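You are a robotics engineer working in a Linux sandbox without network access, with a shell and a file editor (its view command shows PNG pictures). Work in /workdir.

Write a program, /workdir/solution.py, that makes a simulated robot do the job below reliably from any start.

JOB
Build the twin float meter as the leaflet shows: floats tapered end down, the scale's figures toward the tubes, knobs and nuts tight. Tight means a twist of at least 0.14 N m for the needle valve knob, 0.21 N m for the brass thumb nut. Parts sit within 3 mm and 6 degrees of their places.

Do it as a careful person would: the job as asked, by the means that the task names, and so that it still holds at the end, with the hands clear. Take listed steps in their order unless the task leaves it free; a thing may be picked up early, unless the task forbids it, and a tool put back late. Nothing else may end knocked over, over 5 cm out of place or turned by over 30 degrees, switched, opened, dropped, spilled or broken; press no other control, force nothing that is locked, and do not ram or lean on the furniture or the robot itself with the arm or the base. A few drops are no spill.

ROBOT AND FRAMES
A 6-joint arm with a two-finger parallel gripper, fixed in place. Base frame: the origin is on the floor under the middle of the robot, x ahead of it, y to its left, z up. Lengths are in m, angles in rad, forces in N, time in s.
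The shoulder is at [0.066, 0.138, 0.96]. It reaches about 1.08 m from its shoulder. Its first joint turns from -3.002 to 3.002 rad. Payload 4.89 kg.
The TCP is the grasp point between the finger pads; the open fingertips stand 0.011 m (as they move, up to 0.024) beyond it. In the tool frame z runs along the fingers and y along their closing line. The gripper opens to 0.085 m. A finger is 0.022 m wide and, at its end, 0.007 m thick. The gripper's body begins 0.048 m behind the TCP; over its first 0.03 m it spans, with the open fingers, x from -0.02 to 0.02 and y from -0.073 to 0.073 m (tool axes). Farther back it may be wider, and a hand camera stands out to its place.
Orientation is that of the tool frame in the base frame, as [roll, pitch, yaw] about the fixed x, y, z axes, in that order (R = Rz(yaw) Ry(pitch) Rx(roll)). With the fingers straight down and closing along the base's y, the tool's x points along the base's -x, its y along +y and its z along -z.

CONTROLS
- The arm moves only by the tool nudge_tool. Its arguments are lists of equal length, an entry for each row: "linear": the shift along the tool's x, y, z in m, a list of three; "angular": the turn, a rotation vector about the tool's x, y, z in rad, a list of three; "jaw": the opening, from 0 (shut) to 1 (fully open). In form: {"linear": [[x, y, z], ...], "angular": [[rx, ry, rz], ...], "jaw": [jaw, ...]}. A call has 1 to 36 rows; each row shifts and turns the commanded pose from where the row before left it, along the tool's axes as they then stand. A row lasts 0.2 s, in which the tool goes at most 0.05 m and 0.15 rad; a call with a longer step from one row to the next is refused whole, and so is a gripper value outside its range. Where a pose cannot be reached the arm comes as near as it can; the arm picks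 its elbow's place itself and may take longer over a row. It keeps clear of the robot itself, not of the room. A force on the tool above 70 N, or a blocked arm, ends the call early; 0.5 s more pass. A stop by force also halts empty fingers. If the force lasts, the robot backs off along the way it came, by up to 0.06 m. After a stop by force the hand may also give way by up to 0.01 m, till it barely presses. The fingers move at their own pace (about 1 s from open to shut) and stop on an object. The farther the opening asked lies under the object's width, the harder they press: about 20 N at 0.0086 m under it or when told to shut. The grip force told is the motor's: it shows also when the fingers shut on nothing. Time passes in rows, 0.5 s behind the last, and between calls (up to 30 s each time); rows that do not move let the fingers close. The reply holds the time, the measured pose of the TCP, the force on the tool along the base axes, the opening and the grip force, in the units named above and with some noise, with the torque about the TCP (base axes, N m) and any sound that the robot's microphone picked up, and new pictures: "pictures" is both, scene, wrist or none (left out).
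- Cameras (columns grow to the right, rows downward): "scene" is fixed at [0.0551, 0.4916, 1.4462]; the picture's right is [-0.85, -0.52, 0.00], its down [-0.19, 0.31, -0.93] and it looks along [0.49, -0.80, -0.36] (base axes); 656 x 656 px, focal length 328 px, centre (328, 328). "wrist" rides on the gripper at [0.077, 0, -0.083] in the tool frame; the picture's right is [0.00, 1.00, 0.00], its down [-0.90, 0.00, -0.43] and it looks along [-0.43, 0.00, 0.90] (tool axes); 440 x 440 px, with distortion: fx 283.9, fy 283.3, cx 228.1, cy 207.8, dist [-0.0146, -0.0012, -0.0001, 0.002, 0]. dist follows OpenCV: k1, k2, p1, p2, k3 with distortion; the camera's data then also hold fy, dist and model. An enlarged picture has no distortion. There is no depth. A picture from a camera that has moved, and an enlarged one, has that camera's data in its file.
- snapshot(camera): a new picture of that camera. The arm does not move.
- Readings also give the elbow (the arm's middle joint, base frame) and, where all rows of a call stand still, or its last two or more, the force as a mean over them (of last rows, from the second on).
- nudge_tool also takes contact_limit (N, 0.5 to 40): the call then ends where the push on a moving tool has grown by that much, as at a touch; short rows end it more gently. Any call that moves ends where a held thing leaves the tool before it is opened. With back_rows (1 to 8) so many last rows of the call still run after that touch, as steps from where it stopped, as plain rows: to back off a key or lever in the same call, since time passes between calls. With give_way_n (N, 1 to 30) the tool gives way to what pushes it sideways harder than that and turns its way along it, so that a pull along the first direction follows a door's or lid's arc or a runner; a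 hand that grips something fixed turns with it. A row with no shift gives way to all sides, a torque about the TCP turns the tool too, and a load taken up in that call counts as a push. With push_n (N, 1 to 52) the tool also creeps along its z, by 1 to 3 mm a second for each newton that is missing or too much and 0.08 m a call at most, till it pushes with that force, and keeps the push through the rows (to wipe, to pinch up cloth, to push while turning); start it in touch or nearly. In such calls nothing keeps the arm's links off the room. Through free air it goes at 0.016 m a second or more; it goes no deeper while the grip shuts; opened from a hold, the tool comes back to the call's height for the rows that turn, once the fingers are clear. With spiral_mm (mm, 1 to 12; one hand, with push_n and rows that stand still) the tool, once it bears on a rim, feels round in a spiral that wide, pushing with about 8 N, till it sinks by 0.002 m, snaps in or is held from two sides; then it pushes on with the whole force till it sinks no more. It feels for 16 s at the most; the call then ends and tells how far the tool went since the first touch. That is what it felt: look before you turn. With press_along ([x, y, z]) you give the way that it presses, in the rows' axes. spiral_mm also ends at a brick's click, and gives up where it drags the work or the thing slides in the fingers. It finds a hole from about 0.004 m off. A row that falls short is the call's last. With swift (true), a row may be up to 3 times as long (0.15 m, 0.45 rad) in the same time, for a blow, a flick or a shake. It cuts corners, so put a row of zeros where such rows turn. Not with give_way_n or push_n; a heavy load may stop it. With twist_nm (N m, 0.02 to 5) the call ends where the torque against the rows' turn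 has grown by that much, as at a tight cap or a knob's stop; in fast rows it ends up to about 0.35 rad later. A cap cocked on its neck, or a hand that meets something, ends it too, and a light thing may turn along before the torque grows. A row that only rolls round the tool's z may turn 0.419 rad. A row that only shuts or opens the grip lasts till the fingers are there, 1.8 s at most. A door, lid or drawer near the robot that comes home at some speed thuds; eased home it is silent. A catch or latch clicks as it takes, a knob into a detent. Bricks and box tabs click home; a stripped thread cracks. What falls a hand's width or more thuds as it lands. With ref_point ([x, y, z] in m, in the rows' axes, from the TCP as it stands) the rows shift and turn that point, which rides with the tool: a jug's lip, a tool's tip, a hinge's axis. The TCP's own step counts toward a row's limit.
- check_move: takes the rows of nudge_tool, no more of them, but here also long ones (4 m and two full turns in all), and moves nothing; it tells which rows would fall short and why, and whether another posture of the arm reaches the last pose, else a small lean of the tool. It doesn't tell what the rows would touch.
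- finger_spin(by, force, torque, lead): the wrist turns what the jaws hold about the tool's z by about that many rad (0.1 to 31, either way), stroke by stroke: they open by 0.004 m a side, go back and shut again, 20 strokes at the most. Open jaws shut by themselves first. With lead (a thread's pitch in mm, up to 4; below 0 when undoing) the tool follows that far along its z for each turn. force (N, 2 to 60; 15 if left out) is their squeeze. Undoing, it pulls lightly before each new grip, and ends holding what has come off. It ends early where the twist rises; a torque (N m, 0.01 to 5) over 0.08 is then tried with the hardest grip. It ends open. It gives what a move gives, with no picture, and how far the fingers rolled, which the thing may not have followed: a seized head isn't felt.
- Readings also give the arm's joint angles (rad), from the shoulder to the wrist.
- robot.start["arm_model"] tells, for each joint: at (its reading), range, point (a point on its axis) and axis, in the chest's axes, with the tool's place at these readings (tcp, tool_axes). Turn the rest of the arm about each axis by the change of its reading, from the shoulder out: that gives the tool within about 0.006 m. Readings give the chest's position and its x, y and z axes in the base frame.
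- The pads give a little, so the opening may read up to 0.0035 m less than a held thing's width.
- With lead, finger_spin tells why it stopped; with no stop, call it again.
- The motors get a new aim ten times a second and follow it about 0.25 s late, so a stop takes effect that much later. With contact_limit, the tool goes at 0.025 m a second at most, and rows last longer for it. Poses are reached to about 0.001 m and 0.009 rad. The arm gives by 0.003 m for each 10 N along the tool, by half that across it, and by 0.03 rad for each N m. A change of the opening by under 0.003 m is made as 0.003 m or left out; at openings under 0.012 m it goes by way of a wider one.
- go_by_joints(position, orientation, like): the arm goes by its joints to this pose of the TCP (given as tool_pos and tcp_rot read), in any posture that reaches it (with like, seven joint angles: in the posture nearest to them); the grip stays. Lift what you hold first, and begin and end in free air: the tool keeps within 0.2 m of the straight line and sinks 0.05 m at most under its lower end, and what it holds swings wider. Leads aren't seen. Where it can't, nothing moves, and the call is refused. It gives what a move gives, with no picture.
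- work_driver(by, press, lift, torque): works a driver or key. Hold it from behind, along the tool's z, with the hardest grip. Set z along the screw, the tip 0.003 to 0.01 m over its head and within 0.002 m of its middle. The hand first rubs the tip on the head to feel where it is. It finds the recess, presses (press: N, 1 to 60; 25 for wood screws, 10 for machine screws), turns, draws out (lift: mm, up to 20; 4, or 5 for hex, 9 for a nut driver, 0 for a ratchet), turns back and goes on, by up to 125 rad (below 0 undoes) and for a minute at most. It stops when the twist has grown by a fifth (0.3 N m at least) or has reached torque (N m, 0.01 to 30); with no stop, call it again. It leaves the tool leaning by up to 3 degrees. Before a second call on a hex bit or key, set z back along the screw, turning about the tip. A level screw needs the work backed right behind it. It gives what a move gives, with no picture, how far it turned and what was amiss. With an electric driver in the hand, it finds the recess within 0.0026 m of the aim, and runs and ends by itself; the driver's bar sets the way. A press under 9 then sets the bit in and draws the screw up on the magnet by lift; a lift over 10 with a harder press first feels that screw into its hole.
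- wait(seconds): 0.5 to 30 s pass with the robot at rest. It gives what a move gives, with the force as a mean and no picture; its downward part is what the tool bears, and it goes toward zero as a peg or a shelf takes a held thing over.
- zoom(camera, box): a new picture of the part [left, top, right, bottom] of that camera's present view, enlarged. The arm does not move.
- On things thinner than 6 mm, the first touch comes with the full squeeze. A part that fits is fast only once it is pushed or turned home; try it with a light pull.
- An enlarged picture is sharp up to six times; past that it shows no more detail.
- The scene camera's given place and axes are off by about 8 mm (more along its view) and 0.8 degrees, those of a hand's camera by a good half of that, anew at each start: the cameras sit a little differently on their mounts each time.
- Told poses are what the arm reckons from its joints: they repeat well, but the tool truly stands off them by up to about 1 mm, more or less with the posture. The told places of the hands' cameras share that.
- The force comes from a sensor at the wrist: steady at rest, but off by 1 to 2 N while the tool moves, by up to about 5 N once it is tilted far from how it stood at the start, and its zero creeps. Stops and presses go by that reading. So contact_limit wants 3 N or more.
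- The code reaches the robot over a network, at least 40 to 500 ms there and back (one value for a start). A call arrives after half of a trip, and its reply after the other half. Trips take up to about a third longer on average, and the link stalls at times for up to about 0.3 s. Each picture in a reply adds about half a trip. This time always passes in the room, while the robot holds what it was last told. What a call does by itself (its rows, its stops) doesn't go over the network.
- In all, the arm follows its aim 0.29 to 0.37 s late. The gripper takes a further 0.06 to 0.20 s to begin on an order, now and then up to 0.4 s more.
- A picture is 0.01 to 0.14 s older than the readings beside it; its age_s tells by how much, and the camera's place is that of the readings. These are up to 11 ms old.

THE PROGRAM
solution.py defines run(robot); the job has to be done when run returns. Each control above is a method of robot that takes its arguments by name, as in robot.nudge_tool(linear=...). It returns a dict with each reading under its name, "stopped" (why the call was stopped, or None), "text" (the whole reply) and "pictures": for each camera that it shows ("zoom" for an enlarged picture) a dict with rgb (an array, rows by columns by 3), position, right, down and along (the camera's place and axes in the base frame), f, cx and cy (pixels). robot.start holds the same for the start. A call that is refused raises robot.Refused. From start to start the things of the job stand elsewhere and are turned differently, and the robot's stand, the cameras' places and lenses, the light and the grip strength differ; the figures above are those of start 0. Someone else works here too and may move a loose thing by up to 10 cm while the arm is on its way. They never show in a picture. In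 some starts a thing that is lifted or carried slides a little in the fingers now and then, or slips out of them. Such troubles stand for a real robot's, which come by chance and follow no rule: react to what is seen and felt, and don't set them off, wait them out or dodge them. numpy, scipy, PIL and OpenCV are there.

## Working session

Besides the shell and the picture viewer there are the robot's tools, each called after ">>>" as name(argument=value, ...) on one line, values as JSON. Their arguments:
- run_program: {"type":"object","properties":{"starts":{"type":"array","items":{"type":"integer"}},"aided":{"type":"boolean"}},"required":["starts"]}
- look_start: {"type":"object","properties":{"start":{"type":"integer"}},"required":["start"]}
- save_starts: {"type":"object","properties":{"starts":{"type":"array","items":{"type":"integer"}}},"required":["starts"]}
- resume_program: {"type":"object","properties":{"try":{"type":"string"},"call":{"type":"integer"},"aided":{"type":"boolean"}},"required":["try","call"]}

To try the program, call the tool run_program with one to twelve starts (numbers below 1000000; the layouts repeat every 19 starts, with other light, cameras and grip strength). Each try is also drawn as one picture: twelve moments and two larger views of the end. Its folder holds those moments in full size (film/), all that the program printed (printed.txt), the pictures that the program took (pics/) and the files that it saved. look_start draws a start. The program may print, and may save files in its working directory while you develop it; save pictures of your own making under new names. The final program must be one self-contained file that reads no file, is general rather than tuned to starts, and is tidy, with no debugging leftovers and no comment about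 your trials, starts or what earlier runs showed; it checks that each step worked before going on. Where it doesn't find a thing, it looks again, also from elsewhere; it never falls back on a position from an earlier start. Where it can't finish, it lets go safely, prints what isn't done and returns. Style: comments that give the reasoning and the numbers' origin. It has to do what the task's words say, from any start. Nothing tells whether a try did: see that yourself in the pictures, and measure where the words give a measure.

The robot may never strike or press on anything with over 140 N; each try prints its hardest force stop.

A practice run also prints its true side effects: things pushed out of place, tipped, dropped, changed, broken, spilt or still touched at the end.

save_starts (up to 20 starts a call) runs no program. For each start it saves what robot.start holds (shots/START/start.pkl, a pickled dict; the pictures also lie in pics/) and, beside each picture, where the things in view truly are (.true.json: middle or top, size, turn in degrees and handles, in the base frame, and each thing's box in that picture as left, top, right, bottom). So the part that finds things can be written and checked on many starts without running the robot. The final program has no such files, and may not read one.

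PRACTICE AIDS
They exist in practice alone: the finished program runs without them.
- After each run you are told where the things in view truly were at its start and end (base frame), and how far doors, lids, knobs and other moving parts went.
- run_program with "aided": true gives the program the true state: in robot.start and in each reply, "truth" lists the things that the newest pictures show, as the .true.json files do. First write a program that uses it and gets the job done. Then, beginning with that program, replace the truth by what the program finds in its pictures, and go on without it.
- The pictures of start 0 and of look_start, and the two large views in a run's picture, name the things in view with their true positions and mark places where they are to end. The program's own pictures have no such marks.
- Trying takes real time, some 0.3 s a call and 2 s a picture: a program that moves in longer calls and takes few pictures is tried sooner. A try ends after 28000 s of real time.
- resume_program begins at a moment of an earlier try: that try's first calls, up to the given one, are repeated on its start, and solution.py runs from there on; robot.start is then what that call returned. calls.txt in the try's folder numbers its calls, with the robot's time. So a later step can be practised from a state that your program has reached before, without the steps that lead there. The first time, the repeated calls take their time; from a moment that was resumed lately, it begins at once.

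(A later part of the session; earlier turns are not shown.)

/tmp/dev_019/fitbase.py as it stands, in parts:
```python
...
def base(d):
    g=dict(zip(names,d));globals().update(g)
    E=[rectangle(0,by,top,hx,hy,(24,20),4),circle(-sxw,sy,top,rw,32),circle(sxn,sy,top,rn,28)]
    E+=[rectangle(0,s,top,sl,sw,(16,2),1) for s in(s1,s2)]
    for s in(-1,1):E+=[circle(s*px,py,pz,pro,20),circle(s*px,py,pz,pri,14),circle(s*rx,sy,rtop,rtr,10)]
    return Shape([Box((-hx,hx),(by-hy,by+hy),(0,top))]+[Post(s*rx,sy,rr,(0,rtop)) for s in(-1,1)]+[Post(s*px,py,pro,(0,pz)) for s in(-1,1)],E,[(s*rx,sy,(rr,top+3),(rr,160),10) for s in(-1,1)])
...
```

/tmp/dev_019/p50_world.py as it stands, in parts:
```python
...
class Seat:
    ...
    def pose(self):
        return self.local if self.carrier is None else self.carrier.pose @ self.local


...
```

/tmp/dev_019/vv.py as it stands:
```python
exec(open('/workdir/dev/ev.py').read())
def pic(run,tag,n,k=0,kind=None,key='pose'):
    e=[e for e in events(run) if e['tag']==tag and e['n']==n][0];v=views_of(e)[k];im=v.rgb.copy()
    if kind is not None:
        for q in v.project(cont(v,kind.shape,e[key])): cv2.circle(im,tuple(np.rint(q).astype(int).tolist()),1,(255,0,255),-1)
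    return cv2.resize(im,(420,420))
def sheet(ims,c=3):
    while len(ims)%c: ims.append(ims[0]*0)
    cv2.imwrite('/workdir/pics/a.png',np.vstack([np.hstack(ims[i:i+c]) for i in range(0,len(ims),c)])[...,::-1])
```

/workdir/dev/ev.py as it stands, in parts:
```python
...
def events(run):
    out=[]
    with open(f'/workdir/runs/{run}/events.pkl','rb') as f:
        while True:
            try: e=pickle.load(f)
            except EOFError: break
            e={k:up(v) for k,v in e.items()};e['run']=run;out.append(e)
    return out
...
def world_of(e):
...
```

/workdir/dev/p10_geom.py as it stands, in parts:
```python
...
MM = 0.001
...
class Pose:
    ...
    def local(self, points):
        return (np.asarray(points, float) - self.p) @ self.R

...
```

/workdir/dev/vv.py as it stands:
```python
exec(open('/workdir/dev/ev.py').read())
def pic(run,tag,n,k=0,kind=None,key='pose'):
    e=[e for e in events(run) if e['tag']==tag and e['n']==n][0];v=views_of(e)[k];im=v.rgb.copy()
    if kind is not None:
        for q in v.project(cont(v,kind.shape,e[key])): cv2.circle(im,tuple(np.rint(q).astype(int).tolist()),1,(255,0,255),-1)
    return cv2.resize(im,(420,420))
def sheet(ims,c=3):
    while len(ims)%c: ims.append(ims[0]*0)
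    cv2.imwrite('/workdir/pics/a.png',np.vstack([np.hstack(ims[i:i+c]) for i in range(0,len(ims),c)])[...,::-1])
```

```bash
cd /workdir; ls runs/010_start18 runs/015_start0; grep -c finger_spin runs/015_start0/calls.txt; grep -n -i "spin" runs/015_start0/log.txt | head -30 | cut -c1-420; grep -n "finger_spin" runs/010_start18/solution.py runs/015_start0/solution.py | cut -c1-250
```

```text
runs/010_start18:
calls.txt
film
film.png
knob_hover.jpg
knob_hover.pkl
knob_lift.jpg
knob_lift.pkl
log.txt
pics
printed.txt
solution.py

runs/015_start0:
calls.txt
film
film.png
log.txt
pics
printed.txt
solution.py
3
61:   611   92 SPIN {'by': 0.45, 'force': 60, 'torque': 0.35, 'lead': 1.0} ['clock: 611.2', 'tool_pos: [0.5898, -0.4218, 0.8222]', 'tcp_rot: [3.138, 0.0, 1.803]', 'wrist_force: [0.2, -0.6, -0.3]', 'mean force: [0.44, -0.75, -0.22]', 'ft_torque: [0.1, 0.04, 0.01]', 'finger_gap: 0.0389', 'grip_force: 0.2', 'fingers rolled: 0.454', 'strokes: 1'] {'centre': [0.59, -0.422, 0.796], 'yaw': 60.0, 'tilt': 0, 'foot_top_z': [0.
62:   623   97 SPIN {'by': 0.45, 'force': 60, 'torque': 0.35, 'lead': 1.0} ['clock: 623.3', 'tool_pos: [0.5899, -0.422, 0.8213]', 'tcp_rot: [-3.14, 0.0, 1.801]', 'wrist_force: [0.3, -0.6, -0.1]', 'mean force: [0.2, -0.55, 0.05]', 'ft_torque: [0.09, 0.05, 0.01]', 'finger_gap: 0.0384', 'grip_force: 0.1', 'fingers rolled: 0.454', 'strokes: 1'] {'centre': [0.59, -0.422, 0.796], 'yaw': 52.0, 'tilt': 0, 'foot_top_z': [0.78
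63:   635  102 SPIN {'by': 0.45, 'force': 60, 'torque': 0.35, 'lead': 1.0} ['clock: 635.4', 'tool_pos: [0.59, -0.422, 0.8221]', 'tcp_rot: [3.142, 0.0, 1.8]', 'wrist_force: [0.0, -0.4, 0.2]', 'mean force: [0.11, -0.55, 0.16]', 'ft_torque: [0.05, 0.02, 0.0]', 'finger_gap: 0.0384', 'grip_force: 0.0', 'fingers rolled: 0.454', 'strokes: 1'] {'centre': [0.59, -0.422, 0.796], 'yaw': 52.0, 'tilt': 0, 'foot_top_z': [0.781, 0.
runs/010_start18/solution.py:1156:        arm.note(spy.finger_spin(by=0.45 if i else 0.2,lead=1.0,torque=0.2));st('spin');arm.jaw=arm.gap/FULL_GAP
runs/015_start0/solution.py:2400:    r=job.world.robot.finger_spin(**k);arm.note(r);arm.aim=arm.pose;arm.opening=arm.gap
```

```bash
cd /workdir; sed -n 40,70p runs/015_start0/log.txt | cut -c1-700; sed -n 2385,2420p runs/015_start0/solution.py
```

```text
   559   58 wring False {'centre': [0.59, -0.422, 0.796], 'yaw': 98.0, 'tilt': 0, 'foot_top_z': [0.781, 0.811]}
   566   60 stroke 0.18  [ 0.  -0.7  0.2] [0.08 0.01 0.09] 25.6 19.8 0.58 [0.3, 0.5, 35.4] []
   566   61 wring False {'centre': [0.59, -0.422, 0.796], 'yaw': 67.0, 'tilt': 0, 'foot_top_z': [0.781, 0.811]}
   571   63 stroke 0.21 stopped in row 4: the torque grew by the amount asked; the commanded p [ 0.4 -0.8  0.1] [ 0.13  0.08 -0.23] 25.6 19.9 0.22 [0.5, 0.1, 35.4] []
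   571   64 wring True {'centre': [0.59, -0.422, 0.796], 'yaw': 60.0, 'tilt': 0, 'foot_top_z': [0.781, 0.811]}
   576   67 --- back
   578   68 step -0.03 0 aim 0.55 roll 0.552 [ 0.3 -0.4  0.2] [ 0.06  0.08 -0.16] 
   580   69 step -0.03 1 aim 0.52 roll 0.521 [ 0.4 -0.5  0.5] [ 0.08  0.07 -0.18] 
   581   71 step -0.03 2 aim 0.49 roll 0.491 [ 0.2 -0.5  0.1] [ 0.08  0.03 -0.14] {'centre': [0.59, -0.422, 0.796], 'yaw': 65.0, 'tilt': 0, 'foot_top_z': [0.781, 0.811]}
   583   72 step -0.03 3 aim 0.459 roll 0.456 [ 0.4 -0.4  0.2] [ 0.06  0.06 -0.09] 
   584   73 step -0.03 4 aim 0.43 roll 0.43 [ 0.6 -1.1 -0.1] [ 0.14  0.05 -0.09] 
   586   75 step -0.03 5 aim 0.399 roll 0.397 [ 0.5 -0.6  0.2] [ 0.09  0.08 -0.09] {'centre': [0.59, -0.422, 0.796], 'yaw': 69.0, 'tilt': 0, 'foot_top_z': [0.781, 0.811]}
   588   76 step -0.03 6 aim 0.369 roll 0.369 [ 0.1 -0.5  0. ] [ 0.07  0.05 -0.07] 
   589   77 step -0.03 7 aim 0.338 roll 0.336 [ 0.1 -0.2 -0.3] [ 0.03  0.03 -0.09] 
   591   79 step -0.03 8 aim 0.309 roll 0.312 [ 0.2 -0.4  0.1] [ 0.06  0.04 -0.07] {'centre': [0.59, -0.422, 0.796], 'yaw': 74.0, 'tilt': 0, 'foot_top_z': [0.781, 0.811]}
   593   80 step -0.03 9 aim 0.279 roll 0.277 [ 0.2 -0.1  0.2] [ 0.    0.05 -0.07] 
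   594   81 step -0.03 10 aim 0.249 roll 0.25 [ 0.4 -0.4  0.3] [ 0.07  0.07 -0.06] 
   596   83 step -0.03 11 aim 0.219 roll 0.22 [ 0.  -0.6  0. ] [ 0.08  0.01 -0.03] {'centre': [0.59, -0.422, 0.796], 'yaw': 80.0, 'tilt': 0, 'foot_top_z': [0.781, 0.811]}
   598   84 step -0.03 12 aim 0.189 roll 0.19 [-0.1 -0.8  0.2] [ 0.08  0.   -0.03] 
   599   85 step -0.03 13 aim 0.16 roll 0.161 [ 0.  -0.5  0.2] [ 0.06  0.02 -0.04] 
   601   87 step -0.03 14 aim 0.129 roll 0.128 [ 0.4 -0.7  0.2] [ 0.09  0.07 -0.03] {'centre': [0.59, -0.422, 0.796], 'yaw': 85.0, 'tilt': 0, 'foot_top_z': [0.781, 0.811]}
   611   92 SPIN {'by': 0.45, 'force': 60, 'torque': 0.35, 'lead': 1.0} ['clock: 611.2', 'tool_pos: [0.5898, -0.4218, 0.8222]', 'tcp_rot: [3.138, 0.0, 1.803]', 'wrist_force: [0.2, -0.6, -0.3]', 'mean force: [0.44, -0.75, -0.22]', 'ft_torque: [0.1, 0.04, 0.01]', 'finger_gap: 0.0389', 'grip_force: 0.2', 'fingers rolled: 0.454', 'strokes: 1'] {'centre': [0.59, -0.422, 0.796], 'yaw': 60.0, 'tilt': 0, 'foot_top_z': [0.781, 0.811]}
   623   97 SPIN {'by': 0.45, 'force': 60, 'torque': 0.35, 'lead': 1.0} ['clock: 623.3', 'tool_pos: [0.5899, -0.422, 0.8213]', 'tcp_rot: [-3.14, 0.0, 1.801]', 'wrist_force: [0.3, -0.6, -0.1]', 'mean force: [0.2, -0.55, 0.05]', 'ft_torque: [0.09, 0.05, 0.01]', 'finger_gap: 0.0384', 'grip_force: 0.1', 'fingers rolled: 0.454', 'strokes: 1'] {'centre': [0.59, -0.422, 0.796], 'yaw': 52.0, 'tilt': 0, 'foot_top_z': [0.781, 0.811]}
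   635  102 SPIN {'by': 0.45, 'force': 60, 'torque': 0.35, 'lead': 1.0} ['clock: 635.4', 'tool_pos: [0.59, -0.422, 0.8221]', 'tcp_rot: [3.142, 0.0, 1.8]', 'wrist_force: [0.0, -0.4, 0.2]', 'mean force: [0.11, -0.55, 0.16]', 'ft_torque: [0.05, 0.02, 0.0]', 'finger_gap: 0.0384', 'grip_force: 0.0', 'fingers rolled: 0.454', 'strokes: 1'] {'centre': [0.59, -0.422, 0.796], 'yaw': 52.0, 'tilt': 0, 'foot_top_z': [0.781, 0.811]}
   640  105 --- back
   642  106 step -0.03 0 aim 0.554 roll 0.559 [ 0.2 -0.6  0.1] [ 0.1   0.06 -0.2 ] 
   644  107 step -0.03 1 aim 0.525 roll 0.528 [-0.1 -0.5  0. ] [ 0.04 -0.01 -0.23] 
   645  109 step -0.03 2 aim 0.497 roll 0.504 [-0.1 -0.7  0.4] [ 0.09 -0.02 -0.2 ] {'centre': [0.59, -0.422, 0.796], 'yaw': 54.0, 'tilt': 0, 'foot_top_z': [0.781, 0.811]}
   647  110 step -0.03 3 aim 0.469 roll 0.474 [ 0.3 -0.8  0. ] [ 0.08  0.03 -0.16] 
   648  111 step -0.03 4 aim 0.439 roll 0.437 [ 0.1 -0.2 -0.1] [ 0.05  0.05 -0.14] 
   650  113 step -0.03 5 aim 0.408 roll 0.405 [-0.2 -0.6 -0.2] [ 0.07 -0.03 -0.16] {'centre': [0.59, -0.422, 0.796], 'yaw': 54.0, 'tilt': 0, 'foot_top_z': [0.781, 0.811]}


def truth_of(job,part):
    job.finder.eyes.zoom(part.middle,0.1)
    c=[t for t in SPY[0].last if part.name in t['name']]
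    if not c: return None
    t=min(c,key=lambda t:np.linalg.norm(t['centre']-part.middle))
    return {k:v for k,v in t.items() if k in('centre','turn','yaw','turn_deg','tilt','foot_top_z')}
def steps(job,part,by,n,every=3):
    arm=job.world.arm
    for k in range(n):
        arm.send([(STILL,by*EZ,0)]+[(STILL,STILL,0)]*3)
        say('step',by,k,'aim',round(arm.linkage.roll(arm.aim),3),'roll',round(arm.linkage.roll(arm.pose),3),arm.force.round(1),arm.torque.round(3),truth_of(job,part) if k%every==every-1 else '')
def spin(job,part,**k):
    arm=job.world.arm
    r=job.world.robot.finger_spin(**k);arm.note(r);arm.aim=arm.pose;arm.opening=arm.gap
    say('SPIN',k,[l for l in r['text'].split('\n') if not l.startswith(('joint','elbow','chest','truth'))][:14],truth_of(job,part))
def goto_roll(s,roll):
    arm=s.arm
    arm.send([(STILL,STILL,s.gap)]*2);arm.line(s.stance(roll));arm.set_gap(0)
def probe(job,part,s):
    say('truth',truth_of(job,part))
    goto_roll(s,s.low);say('--- forward');steps(job,part,0.03,18)
    goto_roll(s,s.high);say('--- back');steps(job,part,-0.03,15)
    goto_roll(s,s.low);say('--- wring')
    for _ in range(3):
        t=s.wring();say('wring',t,truth_of(job,part))
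        if t:break
    goto_roll(s,s.high);say('--- back');steps(job,part,-0.03,15)
    for _ in range(3):
        goto_roll(s,s.low);spin(job,part,by=0.45,force=60,torque=0.35,lead=1.0)
    goto_roll(s,s.high);say('--- back');steps(job,part,-0.03,15)
def run(robot):
    try:
        job=restore(robot);w=job.world
        if SPY[0].clock<600:
```

```bash
cd /workdir; cat dev/ev.py dev/w4.py dev/u4.py dev/u3.py; ls dev; grep -h -A12 "===== scale\|===== splash" runs/019_start0/log.txt runs/019_start10/log.txt runs/017_start1/log.txt runs/017_start9/log.txt | grep -c feel; for r in 019_start0 019_start10 017_start1 017_start9 017_start0; do sed -n '/===== scale/,/===== head/p' runs/$r/log.txt | grep -v "  lower" | grep "feel\|slot\|=====" | cut -c1-110; done
```

```text
# rebuilds worlds and views from a run's events.pkl
exec(open('/workdir/dev/lib.py').read())
class R_: pass
def up(x): return Pose(x[1],x[2]) if isinstance(x,tuple) and len(x)==3 and isinstance(x[0],str) and x[0]=='pose' else x
def events(run):
    out=[]
    with open(f'/workdir/runs/{run}/events.pkl','rb') as f:
        while True:
            try: e=pickle.load(f)
            except EOFError: break
            e={k:up(v) for k,v in e.items()};e['run']=run;out.append(e)
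    return out
import json
@functools.lru_cache(None)
def picindex(run):
    fs=sorted(glob.glob(f'/workdir/runs/{run}/pics/*_zoom.json'));js=[json.load(open(f)) for f in fs]
    js=[j.get('camera',j) if isinstance(j.get('camera'),dict) else j for j in js]
    return fs,np.array([[*np.multiply(j['position'],1e4),j['f'],j['cx'],j['cy']] for j in js])
def picfile(run,p,f,c):
    fs,A=picindex(run);d=np.abs(A-[*(p*1e4),f,c[0]+.5,c[1]+.5]).sum(1);assert d.min()<3,d.min()
    return fs[d.argmin()][:-4]+'png'
OLD=[False]
@functools.lru_cache(None)
def colours(run):
    s=[e for e in events(run) if e['tag']=='survey'][0];V=views_of(s,False);m=Mount()
    balance(m,V,[t for t in world_of(s).things if t.name=='tray']);return m.gain,m.vividness
def views_of(e,fresh=True):
    m=Mount();m.error=up(e['mount'][0]);m.gain=e['mount'][1];V=[]
    if fresh and not OLD[0]: m.gain,m.vividness=colours(e['run'])
    for n,told,f,c,tool,gap in e['views']:
        told=up(told);rgb=cv2.imread(picfile(e['run'],told.p,f,c))[...,::-1].copy()
        v=View(dict(rgb=rgb,f=f,cx=c[0]+.5,cy=c[1]+.5,right=told.R[:,0],down=told.R[:,1],along=told.R[:,2],position=told.p),m)
        v.tool=up(tool);v.number=n;v.note_hand(placed(gripper_balls(round(gap/MM)),v.tool));V.append(v)
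    return V
def world_of(e):
    r=R_();r.start=pickle.load(open('/workdir/shots/0/start.pkl','rb'));w=World(r)
    w.arm.pose=w.arm.aim=e['tool'];w.arm.gap=e['gap'];w.in_hand=e['in_hand']
    for name,tube,pose,mounted in e['things']:
        pose=up(pose)
        if name=='meter base': w.base.pose=pose
        elif name=='leaflet': w.things.append(Thing(name,LEAFLET,pose,LEAFLET_COATS))
        elif name=='tray':
            t=Thing(name,TUBE_TRAY if tube else FRAME_TRAY,pose);w.things.append(t)
            w.holders+=[Seat([kind], at_mm(x, y, TRAY_FLOOR), t, 12) for kind, (x, y, _) in zip((WIDE_TUBE, NARROW_TUBE), TUBE_HOLDERS)] if tube else [Seat([SCALE, GUARD], at_mm(0, y, TRAY_FLOOR), t, 16) for y in (SCALE_HOLDER, GUARD_HOLDER)]
        elif name in KINDS:
            p=Part(KINDS[name],pose);w.parts.append(p)
            if mounted: p.on_base=w.base.pose.inverse()@pose
            if name==e['held'] and w.held is None: w.held=p
    return w
def cont(v,shape,pose,others=()): return seen_contour(v,shape,pose,others).points
exec(open('/workdir/dev/vv.py').read())
def say(*a): OUT.append(a)
def fin(w):
    f=Finder.__new__(Finder);f.world=w;return f
OLD=WHITE.windows
NEW=Paint((ANY_HUE, (-1, 0.13), (0.5, 2)),(ANY_HUE,(-1,0.16),(0.22,2),0.8)).windows
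for run in sys.argv[1:]:
    A=events(run);print(run)
    for i,e in enumerate(A):
        if e['tag']=='inspect' and 'scale plate' in e['kinds'] and len(e['views'])==2 and abs(world_of(e).base.pose.local(e['place'])[0])<0.5 and world_of(e).base.pose.local(e['place'])[1]<0.3:
            s=''
            for W in (OLD,):
                WHITE.windows=W;V=views_of(e);w=world_of(e);f=recognise(w,Evidence(V,w.standing()),SCALE,e['place']);s+=' | '+show(f,w.base.pose)[12:]
            print('  insp',e['n'],s)
        if e["tag"] in("check","examine") and e["part"]=="scale plate" and any(t[0]=="scale plate" for t in e["things"]):
            b=[x for x in A[:i] if x['tag']=='base'][-1];s=''
            for W in (OLD,):
                WHITE.windows=W;w=world_of(e);part=[p for p in w.parts if p.kind is SCALE][0];OUT=[]
                fin(w).mounted_pose(views_of(e),part,[e['pose']]);fin(w).mounted_pose(views_of(b),part,[e['pose']]);s+=' | '+OUT[0][2][12:36]+' neg '+OUT[1][2][12:36]
            print('  ',e['tag'],e['n'],s)
import sys;A=sys.argv[1:];sys.argv=['x'];exec(open('dev/u3.py').read())
def go(w,goal,gap=None,tag=''):
    balls=w.moving_balls() if gap is None else np.r_[w.moving_balls(),gripper_balls(round(gap/MM))]
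    try: across,down=w.route(goal,balls)
    except NoWay: print('   NOWAY',tag);across=None
    if across is not None and (across[1] is not across[2] or down[0] is not down[1]): print('   lean',tag,round(np.degrees(angle(across[1].axis,across[2].axis))),round(np.degrees(angle(down[0].axis,down[1].axis))))
    w.arm.aim=w.arm.pose=goal
    if gap: w.arm.gap=gap
for s in map(int,A):
    w,f,h=fullworld(s);print(s,'dist',round(np.linalg.norm((w.base.pose.p-w.arm.linkage.root)[:2]),3),flush=True)
    for st in STEPS:
        seat=Seat([st.kind],st.release,w.base,st.depth);part=min((p for p in w.parts if p.kind is st.kind and p.on_base is None),key=lambda p:np.linalg.norm(p.middle-seat.pose.p))
        m=plan_move(w,part,seat.pose,6)
        if m.take is None:
            g=h.stopovers(part)[0];part.pose=g.pose;m=plan_move(w,part,seat.pose)
        n=st.kind.name
        go(w,m.take.pose.shifted(STANDOFF*EZ),m.take.gap,n+' take')
        w.held=part;w.in_hand=m.grip.tool.inverse() ;w.in_hand=m.take.pose.inverse()@m.start;w.arm.gap=st.kind.width
        stance=best_stance(w,Grip(part.kind,w.in_hand.inverse()),seat.pose,w.obstacles(),np.array([True,False]) if st.kind.plate else True)
        hover=stance.pose.shifted((seat.depth+HOVER)*EZ)
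        if st.kind.plate: go(w,h.over_bench(hover),None,n+' bench')
        go(w,hover,None,n+' hover')
        w.held=None;w.arm.aim=w.arm.pose=stance.pose.shifted(STANDOFF*EZ);w.arm.gap=stance.gap
        part.on_base=st.end;w.move_base(w.base.pose)
import sys;__name__='x';exec(open('dev/t15.py').read())
class R: pass
def fullworld(s):
    w0,V,T,P,vs=mkworld(s);r=R();r.start=pickle.load(open(f'shots/{s}/start.pkl','rb'))
    w=World(r);w.base.pose=P;w.things=[t for t in w0.things if not isinstance(t,Part)];w.parts=[t for t in w0.things if isinstance(t,Part)]
    for t in T:
        if t['name'] in KINDS and not KINDS[t['name']].plate:
            k=KINDS[t['name']];pose=level_pose([*t['centre'][:2],t['foot_top_z'][0]],np.radians(t['yaw']))
            if t['tilt']>3:
                f=recognise(w,Evidence(t['views'],[]),k,np.array(t['centre']));pose=f.pose
            w.parts.append(Part(k,pose))
    f=Finder(w);f.bench=P;f.outline=P([(-.53,-.249,0),(.53,-.249,0),(.53,.37,0),(-.53,.37,0)])[:,:2].astype(np.float32)
    tray=[t for t in w.things if t.shape is FRAME_TRAY][0]
    w.holders=[Seat([SCALE, GUARD], at_mm(0, y, TRAY_FLOOR), tray, 16) for y in (SCALE_HOLDER, GUARD_HOLDER)]
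    return w,f,Hands(w,f)
if __name__=='x' and sys.argv[0].endswith('u3.py'):
  for s in map(int,sys.argv[1:]):
    w,f,h=fullworld(s);line=f'{s} spot {mm(f.bench.local(f.free_spot(None)))}'
    for st in STEPS:
        seat=Seat([st.kind],st.release,w.base,st.depth);part=min((p for p in w.parts if p.kind is st.kind and p.on_base is None),key=lambda p:np.linalg.norm(p.middle-seat.pose.p))
        t0=time.time();m=plan_move(w,part,seat.pose,6)
        if m.take is None:
            ms=[plan_move(w,part,g.pose) for g in h.stopovers(part)[:2]];line+=f' | {st.kind.name} STAGE {[round(m.cost,1) for m in ms]} t{time.time()-t0:.1f}'
        else: line+=f' | {m.cost:.1f} L{np.degrees(angle(m.grip.tool.axis,-EZ)):.0f} b{m.grip.bearing*1000:.0f}'+(f' t{time.time()-t0:.1f}' if time.time()-t0>2 else '')
        part.on_base=st.release;w.move_base(w.base.pose)
        if st.kind in THREADS: sc=Screwing(h,part);line+=f' W{sc.low:.2f}:{sc.high:.2f}'
        part.on_base=st.end;w.move_base(w.base.pose)
    print(line,flush=True)
base0.py
build.py
collect.py
data.py
ev.py
fitbase.py
fitparts.py
lib.py
mkresume.py
mont.py
nut.sh
old
p10_geom.py
p20_models.py
p30_vision.py
p40_arm.py
p50_world.py
p60_grips.py
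p65_recognise.py
p70_eyes.py
p75_fixtures.py
p80_finder.py
p85_hands.py
p88_screwing.py
p90_job.py
sub.py
summ.py
t1.py
t10.py
t11.py
t12.py
t13.py
t14.py
t15.py
t16.py
t17.py
t18.py
t19.py
t2.py
t3.py
t4.py
t5.py
t6.py
t7.py
t8.py
t9.py
u1.py
u2.py
u3.py
u4.py
v1.py
v2.py
v3.py
v4.py
v5.py
v6.py
v7.py
vv.py
w1.py
w2.py
w3.py
w4.py
x1.py
x2.py
x_common.py
x_dbg.py
x_drop.py
x_exam.py
x_exp.py
x_layout.py
x_nut.py
x_set.py
x_short.py
x_state.py
x_undo.py
13
  1181  438 ===== scale plate
  1222  455 feel [0.0, 0.0, 0.0] above 5.6 off [0.2, -0.9, 5.6]
  1227  458 feel [0.3, -0.3, 0.0] above 0.2 off [0.6, 0.4, 0.3]
  1229  459 slot end True [40.4, 0.3, 9.9] [ 1.4  1.  -0.2]
  1236  462 slot above 0.3
  1239  465 ===== splash guard
  1269  478 feel [0.0, 0.0, 0.0] above -0.6 off [0.2, -0.4, -0.7]
  1271  479 slot end True [40.3, 0.2, 10.3] [0.7 0.9 0.3]
  1277  482 slot above 0.1
  1281  485 ===== head block
  1172  404 ===== scale plate
  1214  420 feel [0.0, 0.0, 0.0] above -0.1 off [0.0, -0.4, -0.2]
  1216  421 slot end True [39.5, 0.5, 9.6] [ 1.2  2.  -0.6]
  1223  424 slot above 0.3
  1226  427 ===== splash guard
  1264  442 feel [0.0, 0.0, 0.0] above 6.1 off [0.1, 0.1, 6.1]
  1269  445 feel [0.3, -0.3, -0.0] above -0.0 off [0.1, -0.8, -0.0]
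  1271  446 slot end True [39.7, 0.8, 9.9] [ 2.5  1.9 -0.2]
  1277  449 slot above 0.1
  1281  452 ===== head block
  1465  454 ===== scale plate
  1510  471 feel [0.0, 0.0, 0.0] above 5.9 off [-0.5, -0.2, 5.8]
  1515  474 feel [0.3, -0.3, -0.0] above 0.5 off [0.8, -0.0, 0.4]
  1518  475 slot end True [39.5, 0.6, 9.8] [0.1 0.  0.3]
  1525  478 slot above 0.0
  1529  481 ===== splash guard
  1561  494 feel [0.0, 0.0, 0.0] above 0.3 off [0.1, 0.6, 0.4]
  1563  495 slot end True [39.9, -0.4, 10.3] [ 1.9  0.8 -0.1]
  1570  498 slot above -0.0
  1574  501 ===== head block
  1257  380 ===== scale plate
  1302  397 feel [0.0, 0.0, 0.0] above 5.7 off [0.5, -0.8, 5.6]
  1308  401 feel [0.3, -0.3, -0.0] above 6.1 off [0.1, 0.6, 6.1]
  1313  404 feel [-0.3, 0.3, 0.0] above 0.2 off [-0.2, -0.7, 0.2]
  1315  405 slot end True [40.1, 0.1, 9.9] [ 1.2  0.9 -1.1]
  1322  408 slot above 0.1
  1326  411 ===== splash guard
  1357  425 feel [0.0, 0.0, 0.0] above 6.1 off [-0.2, 0.1, 6.1]
  1362  428 feel [0.3, -0.3, -0.0] above 0.1 off [0.6, -0.3, 0.1]
  1365  429 slot end True [40.1, 0.4, 10.1] [ 0.9  0.6 -0.8]
  1372  432 slot above 0.2
  1375  435 ===== head block
  1355  413 ===== scale plate
  1403  432 feel [0.0, 0.0, 0.0] above 5.5 off [0.7, -0.7, 5.5]
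  1408  435 feel [0.3, -0.3, 0.0] above 0.1 off [-0.2, 0.5, 0.2]
  1411  436 slot end True [39.7, -0.0, 10.0] [ 1.   0.8 -0.4]
  1418  439 slot above -0.4
  1421  442 ===== splash guard
  1455  456 feel [0.0, 0.0, 0.0] above 5.9 off [-0.0, -0.0, 5.9]
  1460  459 feel [0.3, -0.3, 0.0] above -0.4 off [0.5, -0.5, -0.4]
  1463  460 slot end True [39.6, 0.4, 9.4] [1.1 1.3 0.3]
  1470  463 slot above -0.3
  1474  466 ===== head block
```

```bash
cd /workdir; cat dev/lib.py; cat > dev/y1.py <<'E'
exec(open('/workdir/dev/vv.py').read())
for run in ['019_start12','019_start4','019_start6','019_start8']:
    print(run)
    for e in events(run):
        if e['tag']=='inspect' and e['n']>480 and any(k in e['kinds'] for k in('scale plate','splash guard')):
            w=world_of(e);print('  ',e['n'],len(e['views']),e['kinds'],np.round(w.base.pose.local(e['place'])/MM))
        if e['tag']=='survey': print('   survey',e['n'],len(e['views']))
E
OMP_NUM_THREADS=1 python3 dev/y1.py; tail -60 runs/019_start8/log.txt | grep -v "  lower" | cut -c1-230
```

```text
import glob,pickle,sys,time
for _p in sorted(glob.glob('/workdir/dev/p[0-9][0-9]_*.py')): exec(compile(open(_p).read(),_p,'exec'))
exec(open('/workdir/dev/x_dbg.py').read())
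exec(open('/workdir/dev/data.py').read())
KINDS={s.kind.name:s.kind for s in STEPS}
def say(*a): print(*a)
def keep(*a,**k): pass
019_start12
   survey 42 24
   survey 342 24
   survey 411 24
   survey 481 56
   541 2 ['splash guard', 'head block'] [ -80. -160.   44.]
   621 2 ['splash guard', 'head block'] [235.  16.  48.]
   623 3 ['splash guard', 'head block'] [219.  55.  12.]
   survey 653 24
   657 2 ['splash guard', 'head block'] [220.  46.  19.]
   659 3 ['splash guard', 'head block'] [220.  51.  17.]
   677 2 ['splash guard', 'head block'] [ -77. -173.   44.]
   679 3 ['splash guard', 'head block'] [-79. -63.  51.]
   690 2 ['splash guard', 'head block'] [ -80. -122.    4.]
   692 3 ['splash guard', 'head block'] [-79. -76.  52.]
   697 2 ['splash guard', 'head block'] [-81. -27.   6.]
   699 3 ['splash guard', 'head block'] [ -77. -121.    8.]
   710 2 ['splash guard', 'head block'] [ -77. -121.    3.]
   715 2 ['splash guard', 'head block'] [-132.  -27.    7.]
   726 2 ['splash guard', 'head block'] [-129. -109.   35.]
   728 3 ['splash guard', 'head block'] [ -93. -122.    5.]
   739 2 ['splash guard', 'head block'] [ -93. -121.    3.]
   741 3 ['splash guard', 'head block'] [ -51. -121.    4.]
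   753 2 ['splash guard', 'head block'] [ -53. -120.    6.]
   755 3 ['splash guard', 'head block'] [ -17. -124.   11.]
   766 2 ['splash guard', 'head block'] [  -9. -119.    7.]
   768 3 ['splash guard', 'head block'] [ -16. -124.   16.]
019_start4
   survey 42 24
   survey 355 24
   survey 437 56
   507 2 ['scale plate'] [ -60. -159.   44.]
   525 2 ['scale plate'] [ -60. -159.    2.]
   530 2 ['scale plate'] [ -60. -159.    2.]
   535 2 ['scale plate'] [ -60. -159.    2.]
   540 2 ['scale plate'] [ -60. -159.    2.]
   545 2 ['scale plate'] [ -60. -159.    2.]
   550 2 ['scale plate'] [ -60. -159.    2.]
   555 2 ['scale plate'] [ -60. -159.    2.]
   560 2 ['scale plate'] [ -60. -159.    2.]
   565 2 ['scale plate'] [ -60. -159.    2.]
   570 2 ['scale plate'] [ -60. -159.    2.]
   586 2 ['splash guard', 'head block'] [270. -40.  48.]
019_start6
   survey 42 24
   survey 198 24
   survey 357 24
   survey 431 56
   survey 499 24
   615 2 ['scale plate'] [159.  15.  48.]
   617 3 ['scale plate'] [213.  59.  53.]
   survey 647 24
   survey 717 56
   724 2 ['splash guard', 'head block'] [250.  34.  48.]
   726 3 ['splash guard', 'head block'] [249.  39.  56.]
   736 2 ['splash guard', 'head block'] [250.  40.  48.]
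   738 3 ['splash guard', 'head block'] [249.  38.  59.]
   748 2 ['splash guard', 'head block'] [250.  39.  48.]
   750 3 ['splash guard', 'head block'] [248.  40.  56.]
   976 2 ['splash guard', 'head block'] [ -40. -161.   44.]
   survey 1006 24
   survey 1076 56
019_start8
   survey 42 24
   survey 330 24
   511 2 ['splash guard', 'head block'] [274.  46.  56.]
   903 2 ['splash guard', 'head block'] [275.  43.  48.]
   survey 933 24
   survey 1003 56
  1828  850 feel [0.3, -0.9, -0.0] above 3.2 off [0.2, -1.2, 3.2]
  1834  854 feel [-0.3, 0.9, 0.0] above 3.4 off [-0.2, 0.7, 3.5]
  1839  858 feel [0.1, -0.2, -0.0] above 3.4 off [0.2, 0.1, 3.4]
  1844  862 feel [-0.1, 0.2, 0.0] above 3.2 off [0.4, -0.0, 3.3]
  1850  866 feel [0.4, -1.3, -0.0] above 3.5 off [0.3, -1.4, 3.5]
  1855  870 feel [-0.4, 1.3, 0.0] above 3.5 off [-0.0, 1.2, 3.6]
  1861  874 feel [0.2, -0.7, -0.0] above 3.3 off [0.3, -1.1, 3.4]
  1866  878 feel [-0.2, 0.7, 0.0] above 3.3 off [0.4, -0.1, 3.3]
  1871  882 feel [0.5, -1.7, -0.0] above 3.3 off [0.5, -2.5, 3.4]
  1877  886 feel [-0.5, 1.7, 0.0] above 3.5 off [-0.3, 1.4, 3.5]
  1882  890 feel [0.6, -2.2, -0.0] above 3.3 off [0.8, -2.7, 3.4]
  1887  893 feel [-0.6, 2.2, 0.0] above 0.1 off [0.3, 2.2, 0.2]
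  1890  894 slot end False [44.1, -2.0, 9.8] [ 0.9 -0.7  0. ]
  1892  895 righted False [-0.1 -0.4 -0.2] [-0.01 -0.01 -0.01] [4.5, -2.2, 10.7]
  1895  896 slot above -2.2
  1908  903 inspect 2 ['splash guard q0.67 c0.00 s0.00 e0.68 n111 at [291.0, -8.0, 12.0] tilt 105', 'head block q0.00 c0.00 s0.00 e0.00 n1 at [199.0, -32.0, 23.0] tilt 99']
  1936  933 guesses splash guard 10 []
  1936  933 guesses splash guard 50 []
  2003 1003 guesses splash guard 10 []
  2003 1003 guesses splash guard 50 []
  2003 1003 FOUND None true [([291.0, -9.0, 22.0], 90)]
  2013 1004 DONE 11 cpu 121
  2021 1008 end wide tube bush [-21.9, 7.2, 41.0] [0.772, 0.79] 0
  2021 1008 end wide sight tube [-21.9, 8.2, 90.0] [0.78, 0.88] 0
  2021 1008 end wide float [-21.9, 7.2, 51.0] [0.78, 0.803] 0
  2021 1008 end wide float stop [-21.9, 8.2, 142.0] [0.872, 0.892] 0
  2021 1008 end narrow tube bush [22.1, 8.0, 41.0] [0.772, 0.79] 0
  2021 1008 end narrow sight tube [22.1, 8.0, 90.0] [0.78, 0.88] 0
  2021 1008 end narrow float [23.1, 9.0, 51.0] [0.78, 0.803] 0
  2021 1008 end narrow float stop [22.1, 8.0, 142.0] [0.872, 0.892] 0
  2021 1008 end scale plate [0.2, 34.1, 76.0] [0.764, 0.868] 0
  2021 1008 end splash guard [291.0, -9.3, 22.0] [0.76, 0.764] 90
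  2021 1008 end head block [308.8, -53.4, 12.0] [0.744, 0.76] 0
  2021 1008 end needle valve knob [33.8, -45.1, 56.0] [0.781, 0.811] 0
  2021 1008 end brass thumb nut [248.4, 76.9, 10.0] [0.737, 0.762] 21
  2021 1008 end needle valve knob [-34.2, -44.8, 56.0] [0.781, 0.811] 0
  2021 1008 end brass thumb nut [308.1, -198.4, 10.0] [0.737, 0.762] 21
  2021 1008 end float meter base [0.0, 0.1, 92.0] [0.74, 0.924] 0
```

```bash
cd /workdir; cat > /tmp/a.py <<'E'
exec(open('/workdir/dev/vv.py').read())
ims=[pic('019_start12','inspect',n,k) for n,k in ((541,0),(541,1),(659,0),(659,1),(692,0),(692,1),(710,0),(710,1))]+[pic('019_start8','inspect',903,k) for k in (0,1)]+[pic('019_start6','inspect',n,k) for n,k in((976,0),(976,1))]
sheet(ims,4)
E
OMP_NUM_THREADS=1 python3 /tmp/a.py
```

```text
(no output)
```

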